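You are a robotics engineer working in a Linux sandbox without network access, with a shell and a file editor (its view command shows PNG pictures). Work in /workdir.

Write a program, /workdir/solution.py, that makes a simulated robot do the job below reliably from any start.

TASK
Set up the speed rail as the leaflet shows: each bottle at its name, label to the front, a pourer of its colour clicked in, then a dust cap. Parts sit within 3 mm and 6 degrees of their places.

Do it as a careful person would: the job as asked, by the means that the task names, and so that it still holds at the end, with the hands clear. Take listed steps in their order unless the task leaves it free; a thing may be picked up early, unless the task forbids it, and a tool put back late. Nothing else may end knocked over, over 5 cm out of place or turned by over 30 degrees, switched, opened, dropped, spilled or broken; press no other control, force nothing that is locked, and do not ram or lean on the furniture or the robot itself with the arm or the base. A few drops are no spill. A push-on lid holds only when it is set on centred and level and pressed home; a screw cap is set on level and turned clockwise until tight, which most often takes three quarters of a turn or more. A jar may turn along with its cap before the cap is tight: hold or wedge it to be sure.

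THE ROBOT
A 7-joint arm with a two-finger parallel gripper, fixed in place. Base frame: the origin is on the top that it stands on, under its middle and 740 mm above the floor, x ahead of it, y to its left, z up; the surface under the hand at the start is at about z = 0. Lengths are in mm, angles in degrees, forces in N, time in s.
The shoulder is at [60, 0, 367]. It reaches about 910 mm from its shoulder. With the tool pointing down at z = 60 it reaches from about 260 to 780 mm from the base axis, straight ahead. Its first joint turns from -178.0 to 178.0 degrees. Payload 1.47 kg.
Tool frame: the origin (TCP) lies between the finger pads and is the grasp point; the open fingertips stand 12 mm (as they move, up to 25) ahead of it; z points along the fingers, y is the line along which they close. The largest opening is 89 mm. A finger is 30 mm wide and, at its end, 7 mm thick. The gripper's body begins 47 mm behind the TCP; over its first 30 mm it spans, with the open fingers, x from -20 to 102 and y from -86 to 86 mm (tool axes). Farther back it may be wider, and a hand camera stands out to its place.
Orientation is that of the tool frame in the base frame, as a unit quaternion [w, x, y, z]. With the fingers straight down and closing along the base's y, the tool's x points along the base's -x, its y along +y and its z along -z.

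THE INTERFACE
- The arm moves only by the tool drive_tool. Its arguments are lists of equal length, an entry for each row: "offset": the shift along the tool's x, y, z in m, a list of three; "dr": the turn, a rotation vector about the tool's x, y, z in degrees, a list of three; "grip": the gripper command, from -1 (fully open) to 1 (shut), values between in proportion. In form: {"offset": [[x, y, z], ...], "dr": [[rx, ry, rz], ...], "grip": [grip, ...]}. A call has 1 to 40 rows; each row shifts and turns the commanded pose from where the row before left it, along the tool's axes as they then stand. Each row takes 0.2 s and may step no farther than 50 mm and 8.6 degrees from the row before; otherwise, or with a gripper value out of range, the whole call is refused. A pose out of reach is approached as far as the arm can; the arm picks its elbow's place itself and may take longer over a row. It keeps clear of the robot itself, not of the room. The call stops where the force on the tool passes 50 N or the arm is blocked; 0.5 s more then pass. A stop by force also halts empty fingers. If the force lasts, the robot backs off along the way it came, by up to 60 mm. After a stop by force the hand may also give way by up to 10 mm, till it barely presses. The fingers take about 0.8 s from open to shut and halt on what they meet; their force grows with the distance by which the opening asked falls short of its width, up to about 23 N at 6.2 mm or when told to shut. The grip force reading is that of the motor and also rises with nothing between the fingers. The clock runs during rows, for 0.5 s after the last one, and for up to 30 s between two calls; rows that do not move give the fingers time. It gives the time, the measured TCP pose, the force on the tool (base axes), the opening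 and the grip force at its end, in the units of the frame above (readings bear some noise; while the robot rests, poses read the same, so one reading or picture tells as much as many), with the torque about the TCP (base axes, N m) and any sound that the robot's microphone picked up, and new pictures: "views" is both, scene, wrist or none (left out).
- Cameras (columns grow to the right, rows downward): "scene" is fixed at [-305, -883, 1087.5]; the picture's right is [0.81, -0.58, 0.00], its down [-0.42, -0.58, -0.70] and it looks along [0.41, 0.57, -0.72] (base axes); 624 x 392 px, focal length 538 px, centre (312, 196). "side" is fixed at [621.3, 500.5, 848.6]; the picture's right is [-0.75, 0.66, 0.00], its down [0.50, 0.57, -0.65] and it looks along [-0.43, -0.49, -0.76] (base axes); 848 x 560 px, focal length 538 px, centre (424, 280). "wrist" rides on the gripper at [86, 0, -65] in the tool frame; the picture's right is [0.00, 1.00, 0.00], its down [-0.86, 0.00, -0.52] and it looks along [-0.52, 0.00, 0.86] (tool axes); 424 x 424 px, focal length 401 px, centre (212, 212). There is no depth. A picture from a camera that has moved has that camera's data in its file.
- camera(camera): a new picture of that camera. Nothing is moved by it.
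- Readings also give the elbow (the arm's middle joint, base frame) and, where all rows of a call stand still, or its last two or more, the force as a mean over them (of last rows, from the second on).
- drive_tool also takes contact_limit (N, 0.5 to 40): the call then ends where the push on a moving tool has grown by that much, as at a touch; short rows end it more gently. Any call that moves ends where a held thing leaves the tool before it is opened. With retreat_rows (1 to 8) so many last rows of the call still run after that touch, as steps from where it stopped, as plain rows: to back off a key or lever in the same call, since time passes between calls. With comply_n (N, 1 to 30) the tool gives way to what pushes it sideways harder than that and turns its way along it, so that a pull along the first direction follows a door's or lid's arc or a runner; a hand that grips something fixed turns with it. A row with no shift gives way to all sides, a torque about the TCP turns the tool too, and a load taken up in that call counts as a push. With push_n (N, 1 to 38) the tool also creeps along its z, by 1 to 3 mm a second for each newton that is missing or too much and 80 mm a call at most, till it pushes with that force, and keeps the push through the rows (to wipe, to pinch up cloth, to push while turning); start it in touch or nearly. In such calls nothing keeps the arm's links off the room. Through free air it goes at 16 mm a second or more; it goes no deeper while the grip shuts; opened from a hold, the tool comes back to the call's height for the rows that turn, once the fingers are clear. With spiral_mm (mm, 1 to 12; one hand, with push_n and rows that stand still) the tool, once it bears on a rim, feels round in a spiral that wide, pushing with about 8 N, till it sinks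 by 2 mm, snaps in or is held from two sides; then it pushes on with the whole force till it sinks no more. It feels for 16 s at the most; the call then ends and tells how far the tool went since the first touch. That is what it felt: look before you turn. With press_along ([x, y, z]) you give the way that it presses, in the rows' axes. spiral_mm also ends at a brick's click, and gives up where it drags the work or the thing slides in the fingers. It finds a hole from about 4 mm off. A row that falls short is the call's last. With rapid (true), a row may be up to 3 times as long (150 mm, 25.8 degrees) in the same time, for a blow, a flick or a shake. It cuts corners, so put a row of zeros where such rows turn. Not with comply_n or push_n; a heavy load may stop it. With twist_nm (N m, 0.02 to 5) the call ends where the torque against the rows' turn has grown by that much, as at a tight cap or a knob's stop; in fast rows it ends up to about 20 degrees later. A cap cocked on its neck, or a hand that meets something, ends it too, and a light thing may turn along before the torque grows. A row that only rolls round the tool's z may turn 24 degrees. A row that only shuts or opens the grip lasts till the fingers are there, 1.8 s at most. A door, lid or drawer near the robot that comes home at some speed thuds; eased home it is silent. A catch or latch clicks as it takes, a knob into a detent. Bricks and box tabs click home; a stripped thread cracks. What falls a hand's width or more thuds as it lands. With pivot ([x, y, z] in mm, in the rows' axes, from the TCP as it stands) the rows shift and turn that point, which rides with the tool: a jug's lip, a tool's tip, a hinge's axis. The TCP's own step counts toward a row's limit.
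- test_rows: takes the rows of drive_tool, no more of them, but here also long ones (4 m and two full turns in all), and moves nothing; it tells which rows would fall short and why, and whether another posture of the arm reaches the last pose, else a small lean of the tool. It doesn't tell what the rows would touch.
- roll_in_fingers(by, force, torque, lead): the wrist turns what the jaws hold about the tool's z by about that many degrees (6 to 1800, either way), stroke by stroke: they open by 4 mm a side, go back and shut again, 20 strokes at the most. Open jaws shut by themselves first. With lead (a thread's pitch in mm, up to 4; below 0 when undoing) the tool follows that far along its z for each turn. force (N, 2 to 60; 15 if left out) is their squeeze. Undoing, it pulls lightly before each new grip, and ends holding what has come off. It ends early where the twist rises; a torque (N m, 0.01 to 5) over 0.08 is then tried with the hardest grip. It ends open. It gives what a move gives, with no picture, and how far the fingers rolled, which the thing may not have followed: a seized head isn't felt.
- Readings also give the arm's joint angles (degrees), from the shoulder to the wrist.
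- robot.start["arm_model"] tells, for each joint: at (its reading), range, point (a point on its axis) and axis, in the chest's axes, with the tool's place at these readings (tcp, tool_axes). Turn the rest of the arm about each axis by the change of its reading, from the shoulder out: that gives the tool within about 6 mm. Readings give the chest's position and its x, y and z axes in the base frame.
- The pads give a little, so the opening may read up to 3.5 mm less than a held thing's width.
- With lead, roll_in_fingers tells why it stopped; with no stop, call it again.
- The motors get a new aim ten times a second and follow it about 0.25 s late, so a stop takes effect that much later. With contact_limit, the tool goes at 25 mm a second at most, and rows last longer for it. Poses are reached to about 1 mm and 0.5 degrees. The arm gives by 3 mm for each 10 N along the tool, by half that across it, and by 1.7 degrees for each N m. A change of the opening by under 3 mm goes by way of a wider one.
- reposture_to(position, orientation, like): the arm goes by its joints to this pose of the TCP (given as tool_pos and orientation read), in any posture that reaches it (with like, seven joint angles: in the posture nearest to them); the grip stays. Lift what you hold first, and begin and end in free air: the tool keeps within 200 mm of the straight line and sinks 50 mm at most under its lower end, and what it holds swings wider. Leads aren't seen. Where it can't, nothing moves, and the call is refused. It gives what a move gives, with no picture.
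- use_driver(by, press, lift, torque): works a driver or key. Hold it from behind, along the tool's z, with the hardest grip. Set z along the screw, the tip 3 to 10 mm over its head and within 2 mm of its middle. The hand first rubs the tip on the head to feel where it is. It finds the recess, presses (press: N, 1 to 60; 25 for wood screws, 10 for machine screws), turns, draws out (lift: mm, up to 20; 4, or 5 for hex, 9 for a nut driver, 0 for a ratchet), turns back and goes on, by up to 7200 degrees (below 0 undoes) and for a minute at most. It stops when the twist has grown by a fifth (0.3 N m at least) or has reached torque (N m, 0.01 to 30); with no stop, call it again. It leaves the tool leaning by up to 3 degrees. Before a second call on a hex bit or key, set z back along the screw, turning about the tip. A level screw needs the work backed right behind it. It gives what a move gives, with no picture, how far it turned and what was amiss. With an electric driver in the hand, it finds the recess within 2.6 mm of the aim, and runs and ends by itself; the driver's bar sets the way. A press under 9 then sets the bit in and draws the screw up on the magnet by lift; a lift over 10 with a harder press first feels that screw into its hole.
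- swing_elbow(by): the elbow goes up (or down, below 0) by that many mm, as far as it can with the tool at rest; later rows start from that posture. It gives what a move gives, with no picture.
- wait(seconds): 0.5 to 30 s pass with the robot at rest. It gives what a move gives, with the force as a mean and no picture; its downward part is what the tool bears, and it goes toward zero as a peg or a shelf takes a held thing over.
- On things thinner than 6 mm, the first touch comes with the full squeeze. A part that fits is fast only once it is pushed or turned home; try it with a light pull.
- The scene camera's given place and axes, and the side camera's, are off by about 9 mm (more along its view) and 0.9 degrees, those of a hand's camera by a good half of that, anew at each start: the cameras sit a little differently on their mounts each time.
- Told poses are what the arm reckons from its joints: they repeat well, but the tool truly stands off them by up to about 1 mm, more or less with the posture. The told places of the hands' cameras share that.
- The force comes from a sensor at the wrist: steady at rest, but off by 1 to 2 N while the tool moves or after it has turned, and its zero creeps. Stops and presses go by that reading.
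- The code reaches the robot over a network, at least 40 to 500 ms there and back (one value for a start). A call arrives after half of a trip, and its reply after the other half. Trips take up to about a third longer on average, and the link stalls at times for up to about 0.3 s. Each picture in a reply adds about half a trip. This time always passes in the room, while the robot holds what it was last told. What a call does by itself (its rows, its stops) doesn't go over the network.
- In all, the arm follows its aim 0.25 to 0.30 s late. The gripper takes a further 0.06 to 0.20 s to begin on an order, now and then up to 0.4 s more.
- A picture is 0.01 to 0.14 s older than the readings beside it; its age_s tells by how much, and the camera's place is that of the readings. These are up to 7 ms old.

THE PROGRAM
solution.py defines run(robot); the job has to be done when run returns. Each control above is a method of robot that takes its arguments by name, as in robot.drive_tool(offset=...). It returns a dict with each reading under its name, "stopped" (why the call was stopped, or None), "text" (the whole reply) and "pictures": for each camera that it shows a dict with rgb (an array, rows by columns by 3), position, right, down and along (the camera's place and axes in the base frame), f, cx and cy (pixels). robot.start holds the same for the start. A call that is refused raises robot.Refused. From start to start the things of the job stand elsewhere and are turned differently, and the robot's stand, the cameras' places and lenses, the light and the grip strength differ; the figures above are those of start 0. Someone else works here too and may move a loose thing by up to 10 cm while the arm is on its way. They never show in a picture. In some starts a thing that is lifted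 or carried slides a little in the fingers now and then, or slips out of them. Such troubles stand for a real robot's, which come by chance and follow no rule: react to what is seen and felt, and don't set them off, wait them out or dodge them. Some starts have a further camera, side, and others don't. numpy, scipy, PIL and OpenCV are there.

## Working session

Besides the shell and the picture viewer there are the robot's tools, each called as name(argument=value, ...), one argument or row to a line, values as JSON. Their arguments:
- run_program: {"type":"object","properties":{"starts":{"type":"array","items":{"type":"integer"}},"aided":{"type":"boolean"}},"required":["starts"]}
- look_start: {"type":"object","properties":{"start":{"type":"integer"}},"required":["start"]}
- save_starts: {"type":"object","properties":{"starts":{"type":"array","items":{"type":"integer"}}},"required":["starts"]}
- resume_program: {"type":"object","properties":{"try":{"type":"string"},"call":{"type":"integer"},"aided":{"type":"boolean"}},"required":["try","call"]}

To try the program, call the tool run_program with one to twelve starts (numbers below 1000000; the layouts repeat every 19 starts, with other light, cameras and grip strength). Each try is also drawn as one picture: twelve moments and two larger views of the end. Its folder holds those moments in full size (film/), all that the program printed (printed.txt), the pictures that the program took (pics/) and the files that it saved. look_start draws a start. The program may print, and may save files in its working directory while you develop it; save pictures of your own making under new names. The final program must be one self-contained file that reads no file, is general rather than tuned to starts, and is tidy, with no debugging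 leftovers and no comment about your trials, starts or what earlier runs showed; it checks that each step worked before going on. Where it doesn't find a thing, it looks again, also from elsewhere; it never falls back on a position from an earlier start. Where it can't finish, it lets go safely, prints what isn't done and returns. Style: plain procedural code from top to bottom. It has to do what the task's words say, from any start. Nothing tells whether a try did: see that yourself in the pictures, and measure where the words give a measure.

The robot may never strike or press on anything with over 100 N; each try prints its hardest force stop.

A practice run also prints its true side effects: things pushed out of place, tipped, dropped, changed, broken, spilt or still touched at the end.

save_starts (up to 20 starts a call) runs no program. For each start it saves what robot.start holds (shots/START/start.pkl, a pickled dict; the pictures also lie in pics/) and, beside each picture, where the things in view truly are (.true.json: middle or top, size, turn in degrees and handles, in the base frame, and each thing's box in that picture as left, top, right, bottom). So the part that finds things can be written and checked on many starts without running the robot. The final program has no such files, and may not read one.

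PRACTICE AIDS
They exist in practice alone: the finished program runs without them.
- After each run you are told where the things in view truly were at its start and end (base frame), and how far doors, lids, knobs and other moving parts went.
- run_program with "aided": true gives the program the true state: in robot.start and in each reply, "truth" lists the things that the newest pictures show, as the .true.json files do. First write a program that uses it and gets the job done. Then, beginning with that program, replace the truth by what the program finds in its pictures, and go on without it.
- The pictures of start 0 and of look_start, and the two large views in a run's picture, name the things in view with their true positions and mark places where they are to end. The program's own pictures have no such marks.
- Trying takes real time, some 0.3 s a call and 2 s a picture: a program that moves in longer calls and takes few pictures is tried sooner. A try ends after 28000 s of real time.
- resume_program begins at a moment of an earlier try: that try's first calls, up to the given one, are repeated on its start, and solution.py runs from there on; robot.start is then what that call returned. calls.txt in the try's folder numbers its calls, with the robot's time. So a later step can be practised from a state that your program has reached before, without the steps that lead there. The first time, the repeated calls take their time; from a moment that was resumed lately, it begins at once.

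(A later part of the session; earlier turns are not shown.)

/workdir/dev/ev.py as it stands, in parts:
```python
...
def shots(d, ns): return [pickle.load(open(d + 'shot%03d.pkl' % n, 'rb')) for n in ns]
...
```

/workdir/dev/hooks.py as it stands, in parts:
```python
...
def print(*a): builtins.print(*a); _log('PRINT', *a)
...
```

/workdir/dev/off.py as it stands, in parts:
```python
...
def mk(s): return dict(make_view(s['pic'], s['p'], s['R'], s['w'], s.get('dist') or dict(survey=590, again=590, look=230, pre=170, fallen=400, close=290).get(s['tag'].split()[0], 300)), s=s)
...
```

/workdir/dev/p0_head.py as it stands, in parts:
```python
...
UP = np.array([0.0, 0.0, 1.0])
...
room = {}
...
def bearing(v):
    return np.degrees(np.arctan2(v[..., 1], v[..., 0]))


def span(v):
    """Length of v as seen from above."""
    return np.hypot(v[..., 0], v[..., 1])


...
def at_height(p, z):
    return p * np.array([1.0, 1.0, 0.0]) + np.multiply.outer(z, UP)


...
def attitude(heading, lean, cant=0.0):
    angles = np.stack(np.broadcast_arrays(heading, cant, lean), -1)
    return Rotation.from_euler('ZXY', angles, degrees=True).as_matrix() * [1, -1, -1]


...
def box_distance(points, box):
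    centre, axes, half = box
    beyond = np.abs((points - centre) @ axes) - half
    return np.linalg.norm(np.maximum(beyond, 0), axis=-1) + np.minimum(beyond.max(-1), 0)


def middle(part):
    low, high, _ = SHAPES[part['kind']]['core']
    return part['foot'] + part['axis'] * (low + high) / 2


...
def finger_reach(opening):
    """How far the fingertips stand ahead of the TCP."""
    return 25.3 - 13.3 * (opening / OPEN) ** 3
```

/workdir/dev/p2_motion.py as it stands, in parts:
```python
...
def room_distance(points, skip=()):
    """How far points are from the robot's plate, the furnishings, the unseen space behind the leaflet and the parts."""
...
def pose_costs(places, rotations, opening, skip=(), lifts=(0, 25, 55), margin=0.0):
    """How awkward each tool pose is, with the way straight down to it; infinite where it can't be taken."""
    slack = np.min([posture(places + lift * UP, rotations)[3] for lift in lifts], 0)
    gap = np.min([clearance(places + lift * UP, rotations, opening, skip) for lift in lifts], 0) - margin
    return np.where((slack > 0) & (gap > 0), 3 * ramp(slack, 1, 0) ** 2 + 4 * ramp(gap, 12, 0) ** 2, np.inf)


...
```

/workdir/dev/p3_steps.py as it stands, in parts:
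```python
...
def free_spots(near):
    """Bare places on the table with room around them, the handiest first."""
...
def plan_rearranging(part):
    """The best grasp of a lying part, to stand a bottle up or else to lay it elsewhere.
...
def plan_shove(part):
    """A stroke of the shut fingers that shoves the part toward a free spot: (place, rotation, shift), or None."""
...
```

```bash
cat /tmp/bash_jobs.1000/cba4ec004777/stdout /tmp/bash_jobs.1000/cba4ec004777/stderr; cd /workdir; sed -n '735,739p;752,755p' runs/024_start58/calls.txt | cut -c1-250; cat dev/t44.py
```

```text
MISS 013_start32:1 brown [287. 280.  78.] 0 x1
FALSE 014_start45:81 black [253. 700.  21.] t90 0.61/0.69 x1
FALSE 014_start45:123 black [726. -28.  10.] t90 0.71/0.64 x1
MISS 017_start19:135 black [588. 147.   9.] 90 x3
FALSE 017_start44:131 black [427. 119.  19.] t0 0.77/0.60 x1
FALSE 017_start45:1 black [727. -22.  10.] t90 0.73/0.63 x1
FALSE 017_start45:83 black [724.   8.  21.] t90 0.70/0.62 x1
MISS 017_start48:142 black [456. 119.  22.] 150 x2
FALSE 022_start50:132 black [ 95. 652.  33.] t0 0.67/0.64 x1
MISS 022_start51:154 orange [ 3. 77. 14.] 90 x8
FALSE 022_start51:170 black [ 91. 702.  33.] t0 0.74/0.67 x1
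FALSE 022_start52:1 black [241. 699.  21.] t90 0.61/0.68 x1
FALSE 022_start52:38 black [243. 699.  21.] t90 0.68/0.70 x1
MISS 022_start52:56 green [193.   2.  80.] 67 x1
FALSE 022_start52:56 black [ 95. 713.  21.] t89 0.71/0.66 x2
FALSE 022_start52:64 black [252. 699.  21.] t90 0.59/0.70 x1
FALSE 022_start52:78 black [250. 699.  21.] t90 0.68/0.67 x1
MISS 022_start52:96 green [193.   3.  80.] 67 x1
FALSE 022_start52:185 black [248. 699.  21.] t90 0.59/0.68 x1
FALSE 022_start52:201 black [255. 704.  10.] t90 0.62/0.69 x1
FALSE 022_start52:236 black [253. 704.  10.] t90 0.70/0.62 x1
FALSE 022_start52:274 black [249. 705.  10.] t90 0.62/0.65 x1
FALSE 022_start53:119 black [326. 406.  23.] t0 0.75/0.64 x1
FALSE 024_start53:155 black [  95. -507.   21.] t0 0.76/0.62 x1
MISS 024_start53:182 black [302. 642.   9.] 90 x1
FALSE 024_start54:98 black [ 730. -281.   21.] t90 0.40/0.81 x2
FALSE 024_start55:175 black [292. 278.  21.] t0 0.69/0.63 x1
MISS 024_start56:76 black [ 212. -371.   10.] 90 x7
MISS 024_start56:287 black [364. 474.  33.] 0 x7
MISS 024_start56:396 black [282. -72.   9.] 89 x6
MISS 024_start56:498 black [ 485. -501.    9.] 89 x1
194 {'stand': 1064, 'lying': 306, 'miss_stand': 8, 'miss_lying': 30, 'false': 22} x1

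real	11m57.981s
user	22m19.779s
sys	0m4.381s
735 1158.5 s drive_tool
736 1159.5 s drive_tool
737 1160.6 s drive_tool
738 1162.0 s drive_tool
739 1163.5 s drive_tool
752 1184.2 s drive_tool
753 1185.2 s drive_tool
754 1186.5 s drive_tool
755 1187.9 s drive_tool
from off import *
d='/workdir/runs/022_start53/'
for n,col,k0 in ((101,'yellow',93),(114,'green',106),(148,'brown',140)):
    S=[pickle.load(open(d+'shot%03d.pkl'%k,'rb')) for k in (n,n+1)]
    room.update(S[0]['room']); V=[mk(s) for s in S]
    W=[mk(pickle.load(open(d+'shot%03d.pkl'%k,'rb'))) for k in range(k0,k0+8)]
    room.update(views=W,grasps=[],strokes=[],leaflet=find_leaflet(W))
    g=[p for p in room['loose'] if p['colour']==col and p['kind']=='pourer'][0]
    print(col,middle(g),bearing(g['axis']),'dist',box_distance(middle(g),room['leaflet']),'rail',box_distance(middle(g),rail_box(room['rail'])))
    t=time.time(); a=plan_rearranging(g); b=plan_shove(g); print(a and (a[0][0],heading_of(a[0][1]),lean_for(a[0][1][2]),a[1:]),b and (b[0],heading_of(b[1]),b[2]),time.time()-t)
d='/workdir/runs/022_start52/'
S=[pickle.load(open(d+'shot%03d.pkl'%k,'rb')) for k in range(38,48)]; room.update(S[-1]['room']); V=[mk(s) for s in S]
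room.update(views=V[:8],grasps=[],strokes=[])
t=time.time(); list_parts(V[:8]); print(time.time()-t)
for p in room['loose']: print(p['colour'],p['kind'],p['foot'],'%.0f %.2f %.2f'%(tilt(p),p['score'],p['support']))
g=[p for p in room['loose'] if p['colour']=='green' and p['kind']=='bottle'][0]
t=time.time(); a=plan_rearranging(g); b=plan_shove(g); print(a and (a[0][0],heading_of(a[0][1]),lean_for(a[0][1][2]),a[1:]),b and (b[0],heading_of(b[1]),b[2]),time.time()-t)
```

```bash
cd /workdir; python dev/shots.py 024_start58 4 1 162 163 164 167; cp tmp/m.png tmp/a.png; python dev/shots.py 024_start53 4 1 374 375 ; cp tmp/m.png tmp/b.png; python dev/shots.py 024_start54 4 1 106 107 108 111; python -c "
import cv2,numpy as np
cv2.imwrite('tmp/m.png', np.vstack([cv2.imread('tmp/%s.png'%k) for k in 'abm']))"
```

```text
(no output)
```

View /workdir/tmp/m.png

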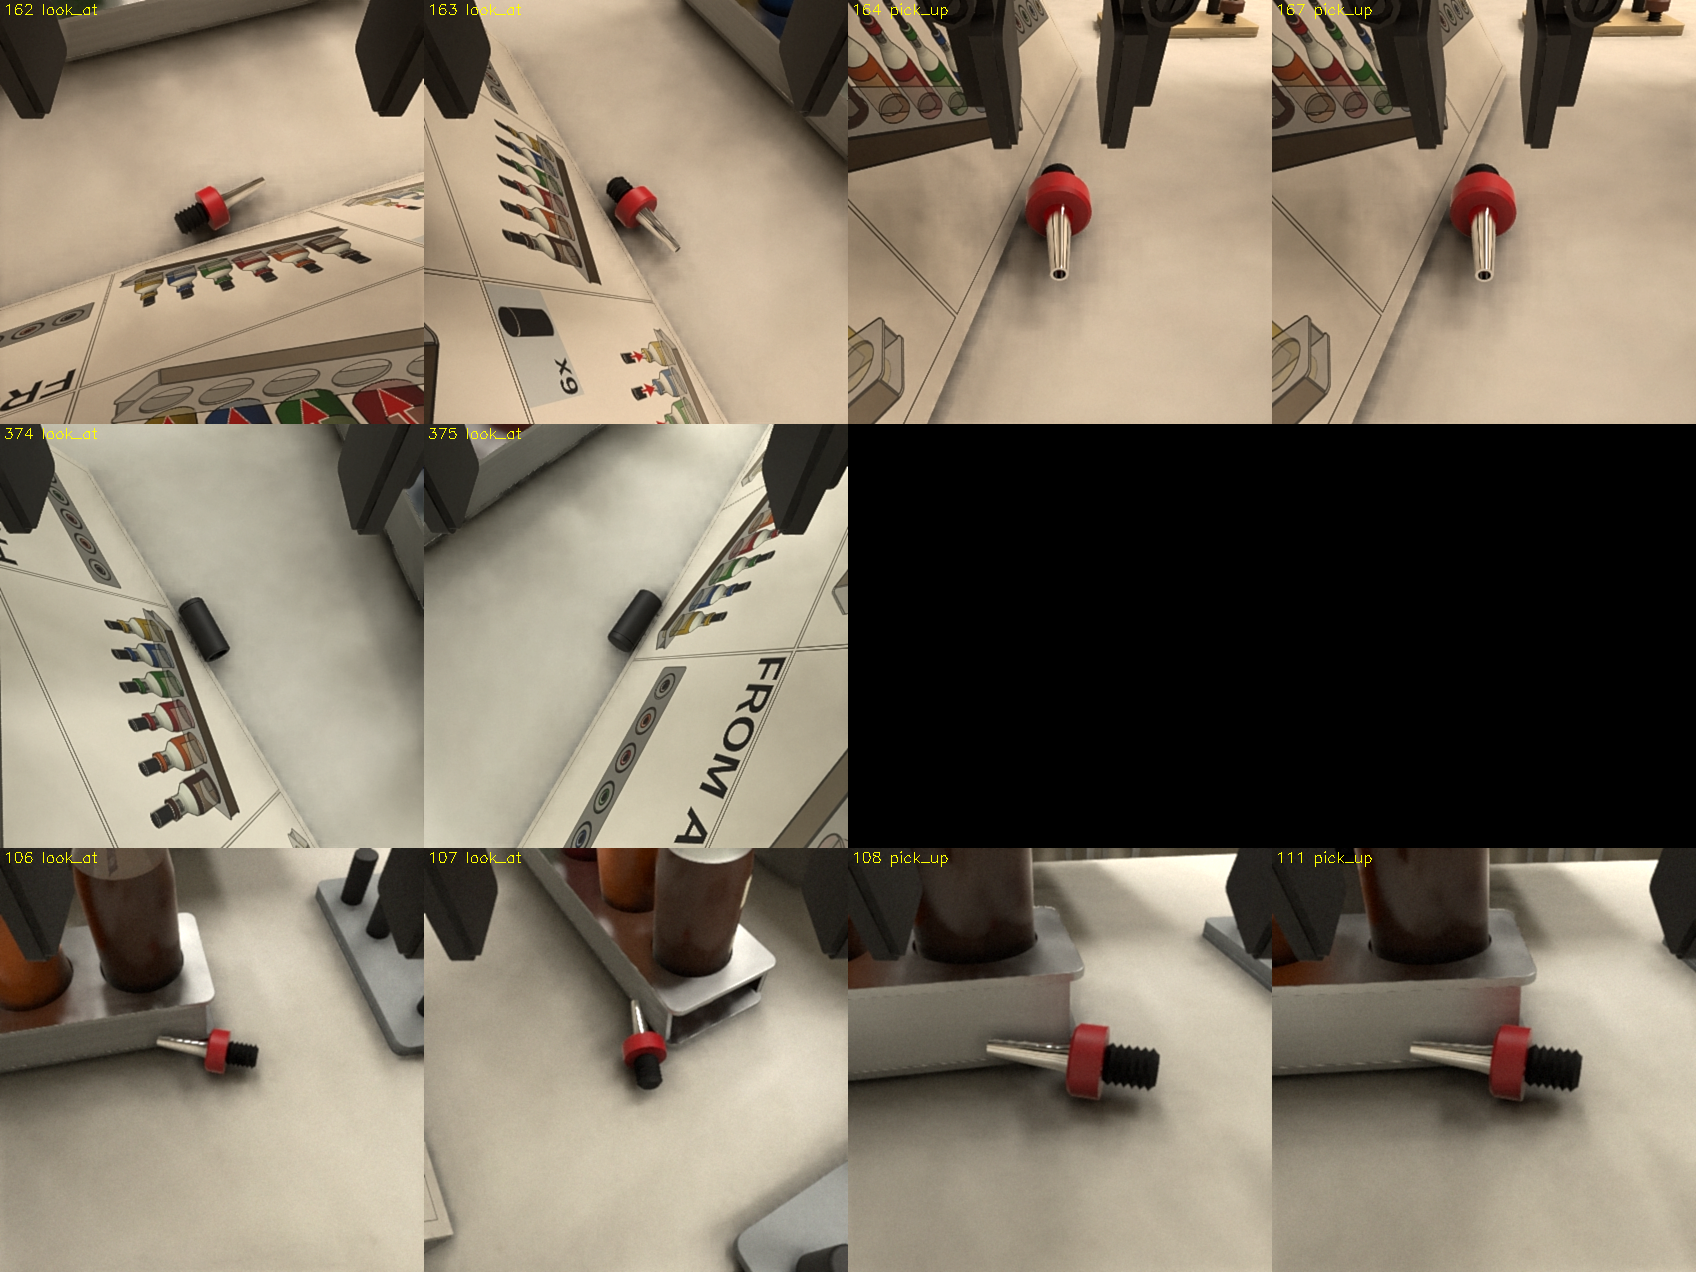

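```bash
cd /workdir; for w in ' 9' ' 66' ' 41'; do echo "== $w"; grep -h -A4 "plan_rearranging.*\],$w, " runs/0[12]*/log.txt | grep -v "refine\|locate\|plan_transfer" | cut -c1-200; done
```

```text
==  9
  916 c468 plan_rearranging [yellow pourer [421.0, 113.9, 5.6] t69 b-120 s0.89/0.74] -> [[[394.8, 68.3, 44.2], h60/l22], 9, 0.0, False]
  928 c474 > set_down [, False]
  938 c476   ! [345.1, 435.8, 43.4] off 5.5 [46, 42, 18, 109, -54, 44, -44] [-0.1, 0.0, 0.1] w 8.3 stopped in row 17: the force on the tool changed by as much as was ask  
  941 c478 let_go [] -> yellow pourer [299.4, 462.3, 5.5] t70 b-30 s0.92/0.78
--
 1440 c844 plan_rearranging [green pourer [280.4, 60.2, 13.9] t89 b-6 s0.85/0.89] -> [[[331.8, 54.3, 33.8], h-6/l22], 9, 0.0, False]
 1453 c850 PRINT lime pourer: the fingers did not close on the pourer
--
 1147 c730 plan_rearranging [red pourer [424.9, 77.0, 14.1] t89 b99 s0.90/0.79] -> [[[416.4, 128.1, 34.0], h99/l22], 9, 0.0, False]
 1158 c735   ! [415.6, 128.1, 34.9] off 1.5 [29, 28, -3, 136, -44, 28, -31] [0.3, 0.2, 0.3] w 25.6 stopped in row 2: the force on the tool changed by as much as was aske  
 1160 c737 PRINT berry pourer: the fingers did not close on the pourer
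--
 1170 c746 plan_rearranging [red pourer [424.6, 77.8, 14.2] t89 b100 s0.90/0.78] -> [[[415.9, 128.8, 34.0], h100/l22], 9, 0.0, False]
 1184 c753 PRINT berry pourer: the fingers did not close on the pourer
 1194 c762 plan_rearranging [red pourer [425.6, 77.7, 13.7] t89 b100 s0.90/0.80] -> [[[416.5, 128.7, 33.4], h100/l22], 9, 0.0, False]
 1208 c768   ! [417.6, 128.8, 38.2] off 4.8 [21, 28, 4, 136, -48, 31, -29] [-0.3, -0.4, 0.1] w 25.2 stopped in row 2: the force on the tool changed by as much as was aske  
 1208 c768 PRINT berry pourer: the hand met something on its way down to the pourer
--
 1218 c777 plan_rearranging [red pourer [426.0, 78.0, 14.1] t89 b100 s0.90/0.80] -> [[[416.7, 129.0, 33.9], h100/l22], 9, 0.0, False]
 1233 c784 PRINT berry pourer: the fingers did not close on the pourer
 1244 c793 > shove [, red pourer [426.0, 77.5, 14.0] t89 b100 s0.90/0.79]
==  66
  635 c323 plan_rearranging [red pourer [244.0, 356.7, 26.5] t89 b134 s0.90/0.83] -> [[[219.1, 378.5, 39.4], h44/l12], 66, 0.0, False]
  648 c329 > set_down [, False]
  656 c331   ! [105.0, 490.7, 27.5] off 7.9 [74, 43, 10, 108, -9, 41, 11] [-0.3, -0.2, 0.5] w 66.0 stopped in row 15: the force on the tool changed by as much as was ask  
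  658 c333 let_go [] -> red pourer [137.0, 488.1, 14.4] t90 b170 s0.93/0.82
--
  632 c334 plan_rearranging [blue pourer [338.9, -59.6, 14.3] t90 b90 s0.88/0.83] -> [[[334.4, -26.6, 28.4], h0/l22], 66, 0.0, False]
  644 c340 > set_down [, False]
  654 c342   ! [438.8, -355.2, 27.9] off 7.1 [-32, 53, -15, 89, 20, 61, 1] [-0.2, 0.2, 0.9] w 65.9 stopped in row 16: the force on the tool changed by as much as was ask  
  657 c344 let_go [] -> blue pourer [412.6, -375.0, 13.5] t90 b30 s0.92/0.83
--
 1127 c652 plan_rearranging [yellow pourer [288.3, 317.3, 15.0] t91 b-164 s0.87/0.83] -> [[[257.4, 305.3, 27.3], h106/l15], 66, 0.0, False]
 1140 c658 > set_down [, [427.4, 365.0, 26.8], h40/l15]
 1150 c661   ! [427.4, 365.8, 27.7] off 7.9 [45, 47, 0, 97, 2, 49, 2] [-0.2, 0.1, 0.5] w 66.0 stopped in row 15: the force on the tool changed by as much as was ask  
 1153 c663 let_go [] -> yellow pourer [450.4, 342.4, 14.4] t90 b130 s0.91/0.80
--
  788 c486 plan_rearranging [orange pourer [103.0, 261.0, 6.0] t69 b157 s0.88/0.86] -> [[[73.1, 269.3, 31.8], h67/l22], 66, 0.0, False]
  802 c493 > set_down [, [-1.6, 519.5, 32.6], h40/l22]
  812 c497   ! [-0.9, 520.0, 32.0] off 6.4 [89, 48, 1, 97, 21, 50, 34] [-0.2, -0.4, 0.8] w 64.5 stopped in row 16: the force on the tool changed by as much as was ask  
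  815 c499 let_go [] -> orange pourer [21.6, 499.4, 6.4] t69 b130 s0.91/0.88
--
 1886 c1040 plan_rearranging [green pourer [297.6, -549.8, 27.3] t92 b115 s0.87/0.47] -> [[[282.3, -520.6, 37.7], h25/l8], 66, 0.0, False]
 1893 c1044 PRINT lime pourer: the pourer is no longer where it was
 1903 c1052 plan_rearranging [green pourer [297.5, -550.1, 27.2] t93 b115 s0.88/0.47] -> [[[282.0, -520.9, 37.4], h25/l8], 66, 0.0, False]
 1913 c1057 PRINT lime pourer: the pourer is no longer where it was
 1922 c1065 plan_rearranging [green pourer [298.4, -549.9, 26.4] t91 b116 s0.87/0.46] -> [[[282.5, -520.9, 37.7], h26/l8], 66, 0.0, False]
 1932 c1070 PRINT lime pourer: the pourer is no longer where it was
--
 1972 c1101 plan_rearranging [green pourer [298.1, -549.8, 25.2] t90 b116 s0.87/0.47] -> [[[282.1, -521.0, 37.2], h26/l8], 66, 0.0, False]
 1980 c1105 PRINT lime pourer: the pourer is no longer where it was
 1991 c1113 plan_rearranging [green pourer [298.9, -549.7, 27.8] t91 b116 s0.87/0.47] -> [[[282.7, -521.0, 38.7], h26/l8], 66, 0.0, False]
 2000 c1118 PRINT lime pourer: the pourer is no longer where it was
 2010 c1126 plan_rearranging [green pourer [297.2, -550.5, 27.1] t91 b113 s0.87/0.48] -> [[[282.6, -520.9, 38.0], h23/l8], 66, 0.0, False]
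 2020 c1131 PRINT lime pourer: the pourer is no longer where it was
 2028 c1137   ! [293.8, -569.6, 185.5] off 2.5 [-71, 36, 4, 89, -3, 54, 12] [0.1, 0.3, -0.4] w 88.8   
--
 2046 c1150 plan_rearranging [green pourer [295.0, -550.2, 26.9] t93 b110 s0.88/0.47] -> [[[283.6, -519.3, 35.0], h20/l-0], 66, 0.0, False]
 2054 c1155 PRINT lime pourer: the pourer is no longer where it was
--
 2098 c1189 plan_rearranging [green pourer [297.7, -549.6, 26.7] t92 b115 s0.87/0.48] -> [[[282.0, -520.6, 37.2], h25/l8], 66, 0.0, False]
 2105 c1193 PRINT lime pourer: the pourer is no longer where it was
 2115 c1201 plan_rearranging [green pourer [302.2, -547.8, 26.2] t90 b126 s0.87/0.47] -> [[[282.6, -521.3, 35.9], h36/l-0], 66, 0.0, False]
 2126 c1207 PRINT lime pourer: the pourer is no longer where it was
 2128 c1209 > fit_part [, pourer, 5]
--
 2292 c1308 plan_rearranging [green pourer [297.7, -549.6, 26.7] t91 b115 s0.89/0.45] -> [[[282.3, -520.4, 37.7], h25/l8], 66, 0.0, False]
 2302 c1313 PRINT lime pourer: the pourer is no longer where it was
 2312 c1321 plan_rearranging [green pourer [302.5, -547.3, 26.3] t90 b128 s0.86/0.46] -> [[[282.3, -521.3, 36.0], h38/l-0], 66, 0.0, False]
 2323 c1327 PRINT lime pourer: the pourer is no longer where it was
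 2333 c1335 plan_rearranging [green pourer [302.6, -548.6, 27.4] t90 b127 s0.88/0.46] -> [[[282.9, -522.2, 37.0], h37/l-0], 66, 0.0, False]
 2344 c1341 PRINT lime pourer: the pourer is no longer where it was
 2354 c1349 plan_rearranging [green pourer [304.5, -548.6, 24.3] t87 b130 s0.80/0.45] -> [[[283.3, -523.3, 36.0], h40/l-0], 66, 0.0, False]
 2365 c1355 PRINT lime pourer: the pourer is no longer where it was
 2375 c1363 plan_rearranging [green pourer [298.0, -549.3, 26.6] t92 b116 s0.89/0.44] -> [[[282.0, -520.4, 37.3], h26/l8], 66, 0.0, False]
 2379 c1364   ! [277.1, -577.7, 181.5] off 2.5 [-62, 37, -9, 89, 7, 53, 28] [0.0, -0.4, 0.1] w 81.6   
 2385 c1368 PRINT lime pourer: the pourer is no longer where it was
--
 2395 c1376 plan_rearranging [green pourer [297.8, -549.6, 26.6] t91 b115 s0.89/0.45] -> [[[282.2, -520.5, 38.0], h25/l8], 66, 0.0, False]
 2405 c1381 PRINT lime pourer: the pourer is no longer where it was
--
 2428 c1400 plan_rearranging [green pourer [297.6, -549.6, 26.8] t91 b115 s0.88/0.49] -> [[[282.2, -520.4, 37.7], h25/l8], 66, 0.0, False]
 2436 c1404 PRINT lime pourer: the pourer is no longer where it was
 2446 c1412 plan_rearranging [green pourer [297.8, -551.0, 28.3] t93 b114 s0.85/0.49] -> [[[282.8, -521.6, 38.1], h24/l8], 66, 0.0, False]
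 2455 c1417 PRINT lime pourer: the pourer is no longer where it was
 2465 c1425 plan_rearranging [green pourer [300.0, -549.9, 27.2] t91 b120 s0.87/0.44] -> [[[282.0, -522.2, 38.2], h30/l8], 66, 0.0, False]
 2475 c1430 PRINT lime pourer: the pourer is no longer where it was
--
 2506 c1452 plan_rearranging [green pourer [302.4, -547.9, 26.0] t90 b127 s0.86/0.47] -> [[[282.7, -521.4, 36.1], h37/l-0], 66, 0.0, False]
 2517 c1458 PRINT lime pourer: the pourer is no longer where it was
 2527 c1466 plan_rearranging [green pourer [297.7, -550.0, 27.3] t91 b115 s0.88/0.47] -> [[[282.2, -520.8, 38.6], h25/l8], 66, 0.0, False]
 2537 c1471 PRINT lime pourer: the pourer is no longer where it was
--
 1377 c698 plan_rearranging [orange pourer [310.6, 171.0, 14.8] t90 b-106 s0.85/0.86] -> [[[316.0, 135.0, 28.6], h-16/l22], 66, 0.0, False]
 1395 c706 > set_down [, [138.0, 429.9, 27.7], h100/l22]
 1410 c712   ! [137.9, 430.7, 28.8] off 8.2 [82, 40, 0, 112, -8, 48, -11] [0.1, 0.2, 0.3] w 66.0 stopped in row 16: the force on the tool changed by as much as was ask  
 1412 c714 let_go [] -> orange pourer [107.6, 409.9, 15.2] t91 b10 s0.90/0.85
--
 1812 c936 plan_rearranging [yellow pourer [404.1, -188.1, 6.7] t69 b-88 s0.83/0.85] -> [[[395.1, -219.2, 28.2], h-178/l-0], 66, 0.0, False]
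 1830 c944 > set_down [, [48.8, -529.9, 29.0], h-90/l-0]
 1846 c950   ! [48.4, -530.4, 28.4] off 6.4 [-85, 42, -5, 111, 8, 26, -6] [0.6, 0.3, 0.7] w 64.0 stopped in row 16: the force on the tool changed by as much as was ask  
 1849 c952 let_go [] -> yellow pourer [17.5, -519.7, 6.3] t70 b-1 s0.87/0.87
--
 1562 c897 plan_rearranging [yellow pourer [110.4, 725.2, 3.9] t68 b108 s0.86/0.89] -> [[[98.8, 753.0, 31.1], h30/l-45], 66, 6.0, False]
 1580 c906   ! [98.1, 753.3, 31.2] off 0.9 [96, 78, 0, 49, -59, 48, 106] [-0.6, 0.3, 3.2] w 29.5 stopped in row 1: the held thing left the tool; the commanded pose is   
 1580 c906 PRINT lemon pourer: the fingers did not close on the pourer
 1582 c907   ! [98.5, 751.9, 28.1] off 3.4 [96, 79, 0, 49, -58, 48, 105] [0.4, 0.2, 0.4] w 37.2   
--
  808 c497 plan_rearranging [red pourer [334.2, 139.8, 14.3] t90 b-112 s0.90/0.78] -> [[[336.9, 106.5, 28.4], h-10/l22], 66, 6.0, False]
  820 c503   ! [345.4, 109.5, 33.0] off 10.2 [19, 25, -2, 143, 20, 31, 7] [9.5, 4.5, 4.7] w 33.5   
  820 c503 PRINT berry pourer: the fingers did not close on the pourer
  824 c505   ! [337.3, 107.0, 83.3] off 9.7 [20, 14, -4, 146, 16, 40, 11] [0.0, -0.1, -0.1] w 41.2   
--
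  830 c511 plan_rearranging [red pourer [328.4, 131.9, 15.5] t91 b-107 s0.90/0.79] -> [[[333.7, 99.0, 29.1], h-5/l22], 66, 6.0, False]
  842 c517   ! [338.6, 100.6, 34.1] off 7.7 [23, 24, -5, 144, 19, 32, 4] [4.6, 2.2, 11.5] w 35.6   
  842 c517 PRINT berry pourer: the fingers did not close on the pourer
  845 c519   ! [334.1, 98.5, 83.7] off 7.3 [24, 14, -8, 146, 15, 40, 7] [-0.1, -0.5, -0.3] w 43.2   
--
  851 c525 plan_rearranging [red pourer [331.0, 123.0, 15.8] t90 b-109 s0.90/0.75] -> [[[335.6, 90.0, 29.7], h-7/l22], 66, 6.0, False]
  863 c531   ! [340.0, 91.3, 33.6] off 6.5 [26, 25, -10, 143, 22, 34, 2] [3.7, 2.0, 8.9] w 36.0   
  863 c531 PRINT berry pourer: the fingers did not close on the pourer
  866 c533   ! [334.7, 89.9, 84.9] off 6.6 [27, 14, -13, 147, 16, 41, 6] [0.0, 0.4, 0.1] w 43.6   
--
  872 c539 plan_rearranging [red pourer [332.0, 113.1, 13.7] t91 b-111 s0.90/0.74] -> [[[335.4, 80.0, 27.3], h-9/l22], 66, 6.0, False]
  887 c547 > set_down [, [299.4, 477.4, 26.8], h70/l22]
  889 c548   ! [343.1, 85.6, 122.5] off 81.9 [11, 6, 0, 146, 9, 47, 12] [0.3, -0.4, 0.5] w 6.8 stopped in row 3: the held thing left the tool; the commanded pose is   
  889 c548 PRINT berry pourer: the pourer slipped out of the fingers
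--
 1426 c860 plan_rearranging [blue pourer [406.7, -350.5, 5.4] t69 b-126 s0.87/0.77] -> [[[387.3, -374.4, 29.1], h-36/l8], 66, 0.0, False]
 1439 c867 > set_down [, [102.3, -466.6, 31.4], h-80/l8]
 1450 c872   ! [103.0, -466.5, 29.4] off 5.1 [-80, 37, -4, 118, 3, 31, -7] [0.1, 0.2, 0.8] w 64.4 stopped in row 16: the force on the tool changed by as much as was ask  
 1453 c874 let_go [] -> blue pourer [133.1, -462.8, 5.0] t68 b-169 s0.89/0.78
--
 1126 c660 plan_rearranging [blue pourer [295.8, -166.4, 15.5] t91 b-165 s0.90/0.82] -> [[[262.8, -170.9, 29.1], h-75/l22], 66, 0.0, False]
 1138 c666 > set_down [, [494.1, -279.7, 28.1], h-30/l22]
 1150 c670   ! [494.7, -280.5, 31.6] off 10.6 [-35, 52, 3, 89, -4, 61, 0] [-0.1, -0.1, 0.6] w 66.0 stopped in row 14: the force on the tool changed by as much as was ask  
 1152 c672 let_go [] -> blue pourer [514.4, -254.3, 17.0] t90 b-120 s0.93/0.80
--
 1287 c747 plan_rearranging [yellow pourer [443.3, 147.7, 13.3] t89 b-75 s0.89/0.87] -> [[[452.1, 115.9, 23.8], h-177/l-0], 66, 6.0, False]
 1304 c756 > set_down [, [513.5, -249.7, 23.0], h120/l-0]
 1315 c761   ! [513.3, -249.3, 24.0] off 8.0 [-23, 41, -4, 114, 7, 24, -154] [0.0, 0.0, 0.6] w 65.5 stopped in row 14: the force on the tool changed by as much as was ask  
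 1318 c763 let_go [] -> yellow pourer [538.0, -226.8, 14.4] t90 b-138 s0.92/0.85
==  41
 3346 c1843 plan_rearranging [black cap [350.0, -147.7, 9.0] t91 b-89 s0.66/0.96] -> [[[349.2, -168.2, 28.3], h1/l8], 41, 0.0, False]
 3362 c1850 > set_down [, [433.9, -360.7, 28.2], h-50/l8]
 3370 c1853   ! [434.6, -361.0, 28.0] off 6.8 [-37, 44, -7, 105, 9, 38, 0] [-0.3, -0.1, 0.8] w 40.8 stopped in row 15: the force on the tool changed by as much as was ask  
 3373 c1855 let_go [] -> black cap [450.3, -348.2, 9.0] t90 b-140 s0.59/0.97
```

```bash
cd /workdir/dev; cat > t55.py <<'E'
from ev import *
d = '/workdir/runs/024_start53/'
S = shots(d, (374, 375)); room.update(S[0]['room'])
ns = max(c[1] for c in surv if c[0] == d and c[1][0] < 374)
room.update(views=[mk(s) for s in shots(d, ns)], grasps=[], strokes=[])
g = min(room['loose'], key=lambda p: span(middle(p) - [415, 51, 9]))
print(middle(g), room['leaflet'], room['rail'])
print('dist', box_distance(middle(g), room['leaflet']), free_spots(middle(g))[0])
c, ax, h = room['leaflet']; print('foot', c - ax[:, 1] * h[1], bearing(ax[:, 0]))
print([t for t in S[0]['truth'] if 'leaf' in t['name'] or 'cap' in t['name']])
print(plan_shove(g), plan_rearranging(g))
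rotations = attitude(*np.mgrid[0:360:15, -30:31:10, -24:25:12].reshape(3, -1))
tips = rotations[:, :, 2] * finger_reach(0) - np.outer(np.abs(rotations[:, 2, :2]) @ [15, 7], UP)
for dy in (-120, -80, -45, 0, 45, 80, 120):
  for dx in (0, -7):
    st = at_height(middle(g) + [dx, dy, 0], 2.5)
    print(dy, dx, room_distance((st + 4 * UP)[None], [g]), np.isfinite(pose_costs(st - tips, rotations, 0, [g])).sum())
E
python t55.py
```

```text
[412.69  46.61   9.02] (array([490.93,  99.35, 132.07]), array([[ 0.05,  0.5 , -0.86],
       [-1.  ,  0.03, -0.04],
       [ 0.  ,  0.87,  0.5 ]]), array([222.5, 152.5,   4. ])) [ 229.53  101.46 -103.63]
dist 4.44753057144381 [ 500.99 -275.56    0.  ]
foot [414.78  95.52   0.  ] -87.11545875337671
[{'name': 'dust cap', 'centre': [-495.0, -826.0, -731.0], 'size': [19.0, 19.0, 41.0], 'yaw': 24.0, 'tilt': 90, 'foot_top_z': [-741.0, -720.0]}, {'name': 'dust cap', 'centre': [27.0, 457.0, 9.0], 'size': [19.0, 19.0, 41.0], 'yaw': -33.0, 'tilt': 89, 'foot_top_z': [-4.0, 23.0]}, {'name': 'dust cap', 'centre': [302.0, 642.0, 9.0], 'size': [19.0, 19.0, 41.0], 'yaw': -148.0, 'tilt': 90, 'foot_top_z': [-1.0, 20.0]}, {'name': 'dust cap', 'centre': [-194.0, -771.0, -719.0], 'size': [19.0, 19.0, 41.0], 'yaw': -23.0, 'tilt': 180, 'foot_top_z': [-740.0, -699.0]}, {'name': 'dust cap', 'centre': [203.0, -3.0, 195.0], 'size': [19.0, 19.0, 41.0], 'yaw': -12.0, 'tilt': 0, 'foot_top_z': [174.0, 215.0]}, {'name': 'dust cap', 'centre': [415.0, 51.0, 9.0], 'size': [19.0, 19.0, 41.0], 'yaw': 0.0, 'tilt': 89, 'foot_top_z': [-4.0, 23.0]}]
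(array([400.75,  76.08,  31.91]), array([[-0.22, -0.97,  0.13],
       [-0.84,  0.26,  0.48],
       [-0.5 , -0.  , -0.87]]), array([   6.34, -159.87,    0.  ])) None
-120 0 [8.42] 63
-120 -7 [14.81] 162
-80 0 [6.68] 32
-80 -7 [12.91] 124
-45 0 [5.15] 10
-45 -7 [11.28] 89
0 0 [3.19] 2
0 -7 [9.24] 59
45 0 [1.23] 0
45 -7 [7.28] 26
80 0 [-0.3] 0
80 -7 [5.76] 14
120 0 [-2.04] 0
120 -7 [4.01] 3
```

```bash
cd /workdir; grep -v "fit_leaning\|CROSS" runs/024_start59/log.txt | awk '($1>=160 && $1<=302) || ($1>=760 && $1<=830)' | grep -v "plan_transfer\|> shove" | cut -c1-220; python dev/shots.py 024_start59 4 1 25 26 27 28 29 30 33 34
```

```text
  173 c79 locate [, bottle, 5] -> [yellow bottle [396.4, -30.7, 25.4] t92 b93 s0.84/0.80, [v25, v26]]
  173 c79 plan_rearranging [yellow bottle [396.4, -30.7, 25.4] t92 b93 s0.84/0.80] -> None
  173 c79 plan_shove [yellow bottle [396.4, -30.7, 25.4] t92 b93 s0.84/0.80] -> [[402.3, 155.2, 45.9], h120/l30, [-20.1, -158.7, 0.0]]
  192 c87   ! [394.9, 98.6, 47.0] off 102.9 [39, 23, -12, 145, -69, 27, -25] [-0.1, 0.0, -0.1] w 0.0 stopped in row 2: the force on the tool changed by as much as was aske  
  205 c98 locate [, bottle, 5] -> [yellow bottle [393.9, -74.2, 25.9] t92 b94 s0.86/0.78, [v27, v28]]
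  205 c98 plan_rearranging [yellow bottle [393.9, -74.2, 25.9] t92 b94 s0.86/0.78] -> None
  205 c98 plan_shove [yellow bottle [393.9, -74.2, 25.9] t92 b94 s0.86/0.78] -> [[406.3, 93.0, 46.0], h105/l30, [-42.9, -154.1, 0.0]]
  222 c106   ! [399.4, 69.9, 47.1] off 135.9 [30, 24, -7, 143, -59, 31, -25] [0.3, 0.0, -0.2] w 0.0 stopped in row 1: the force on the tool changed by as much as was aske  
  234 c116 locate [, bottle, 5] -> [yellow bottle [397.2, -76.9, 25.3] t92 b98 s0.91/0.77, [v29, v30]]
  234 c116 plan_rearranging [yellow bottle [397.2, -76.9, 25.3] t92 b98 s0.91/0.77] -> None
  234 c116 plan_shove [yellow bottle [397.2, -76.9, 25.3] t92 b98 s0.91/0.77] -> [[373.0, 112.2, 44.5], h-165/l-10, [7.2, -49.5, 0.0]]
  270 c136 locate [, bottle, 5] -> [yellow bottle [403.1, -108.2, 26.0] t92 b99 s0.88/0.75, [v31, v32]]
  270 c136 plan_rearranging [yellow bottle [403.1, -108.2, 26.0] t92 b99 s0.88/0.75] -> None
  270 c136 plan_shove [yellow bottle [403.1, -108.2, 26.0] t92 b99 s0.88/0.75] -> [[373.0, 84.9, 46.7], h-45/l-30, [7.6, -49.4, 0.0]]
  287 c144   ! [381.3, 37.6, 49.4] off 2.8 [30, 24, -6, 144, -61, 39, 121] [0.1, 2.9, 5.7] w 0.0   
  289 c146   ! [379.7, 38.2, 102.6] off 3.2 [29, 13, -4, 148, -54, 44, 112] [-0.5, -0.2, -0.3] w 0.0   
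  301 c155 locate [, bottle, 5] -> [yellow bottle [406.4, -136.6, 25.9] t92 b98 s0.86/0.72, [v33, v34]]
  301 c155 plan_rearranging [yellow bottle [406.4, -136.6, 25.9] t92 b98 s0.86/0.72] -> None
  301 c155 plan_shove [yellow bottle [406.4, -136.6, 25.9] t92 b98 s0.86/0.72] -> None
  301 c155 PRINT lemon bottle: the hand can't get at it
  301 c155 > fit_part [, bottle, 4]
  767 c461 locate [, bottle, 5] -> [yellow bottle [406.5, -136.6, 25.9] t92 b98 s0.92/0.79, [v100, v101]]
  767 c461 plan_rearranging [yellow bottle [406.5, -136.6, 25.9] t92 b98 s0.92/0.79] -> None
  767 c461 plan_shove [yellow bottle [406.5, -136.6, 25.9] t92 b98 s0.92/0.79] -> [[378.5, 54.8, 47.1], h-60/l-30, [22.8, -158.4, 0.0]]
  788 c469   ! [402.3, -102.9, 50.5] off 2.7 [16, 24, -22, 146, -83, 22, 134] [-0.4, 2.0, 6.3] w 0.0   
  790 c471   ! [400.6, -100.6, 103.2] off 2.7 [15, 11, -21, 151, -73, 28, 119] [-0.1, -0.2, -0.2] w 0.0   
  810 c486 locate [, bottle, 5] -> [yellow bottle [420.1, -277.1, 25.5] t92 b96 s0.93/0.75, [v104, v105]]
  810 c486 plan_rearranging [yellow bottle [420.1, -277.1, 25.5] t92 b96 s0.93/0.75] -> [[[412.8, -205.4, 29.7], h-84/l-38], 51, 0.0, True]
  816 c489   refine pick_up [v106] yellow bottle [419.4, -277.2, 25.6] t92 b96 s0.54/0.97 moved [-0.7, -0.0, 0.0]
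  822 c492 > set_down [, [453.0, -253.7, 71.9], h-140/l54]
```

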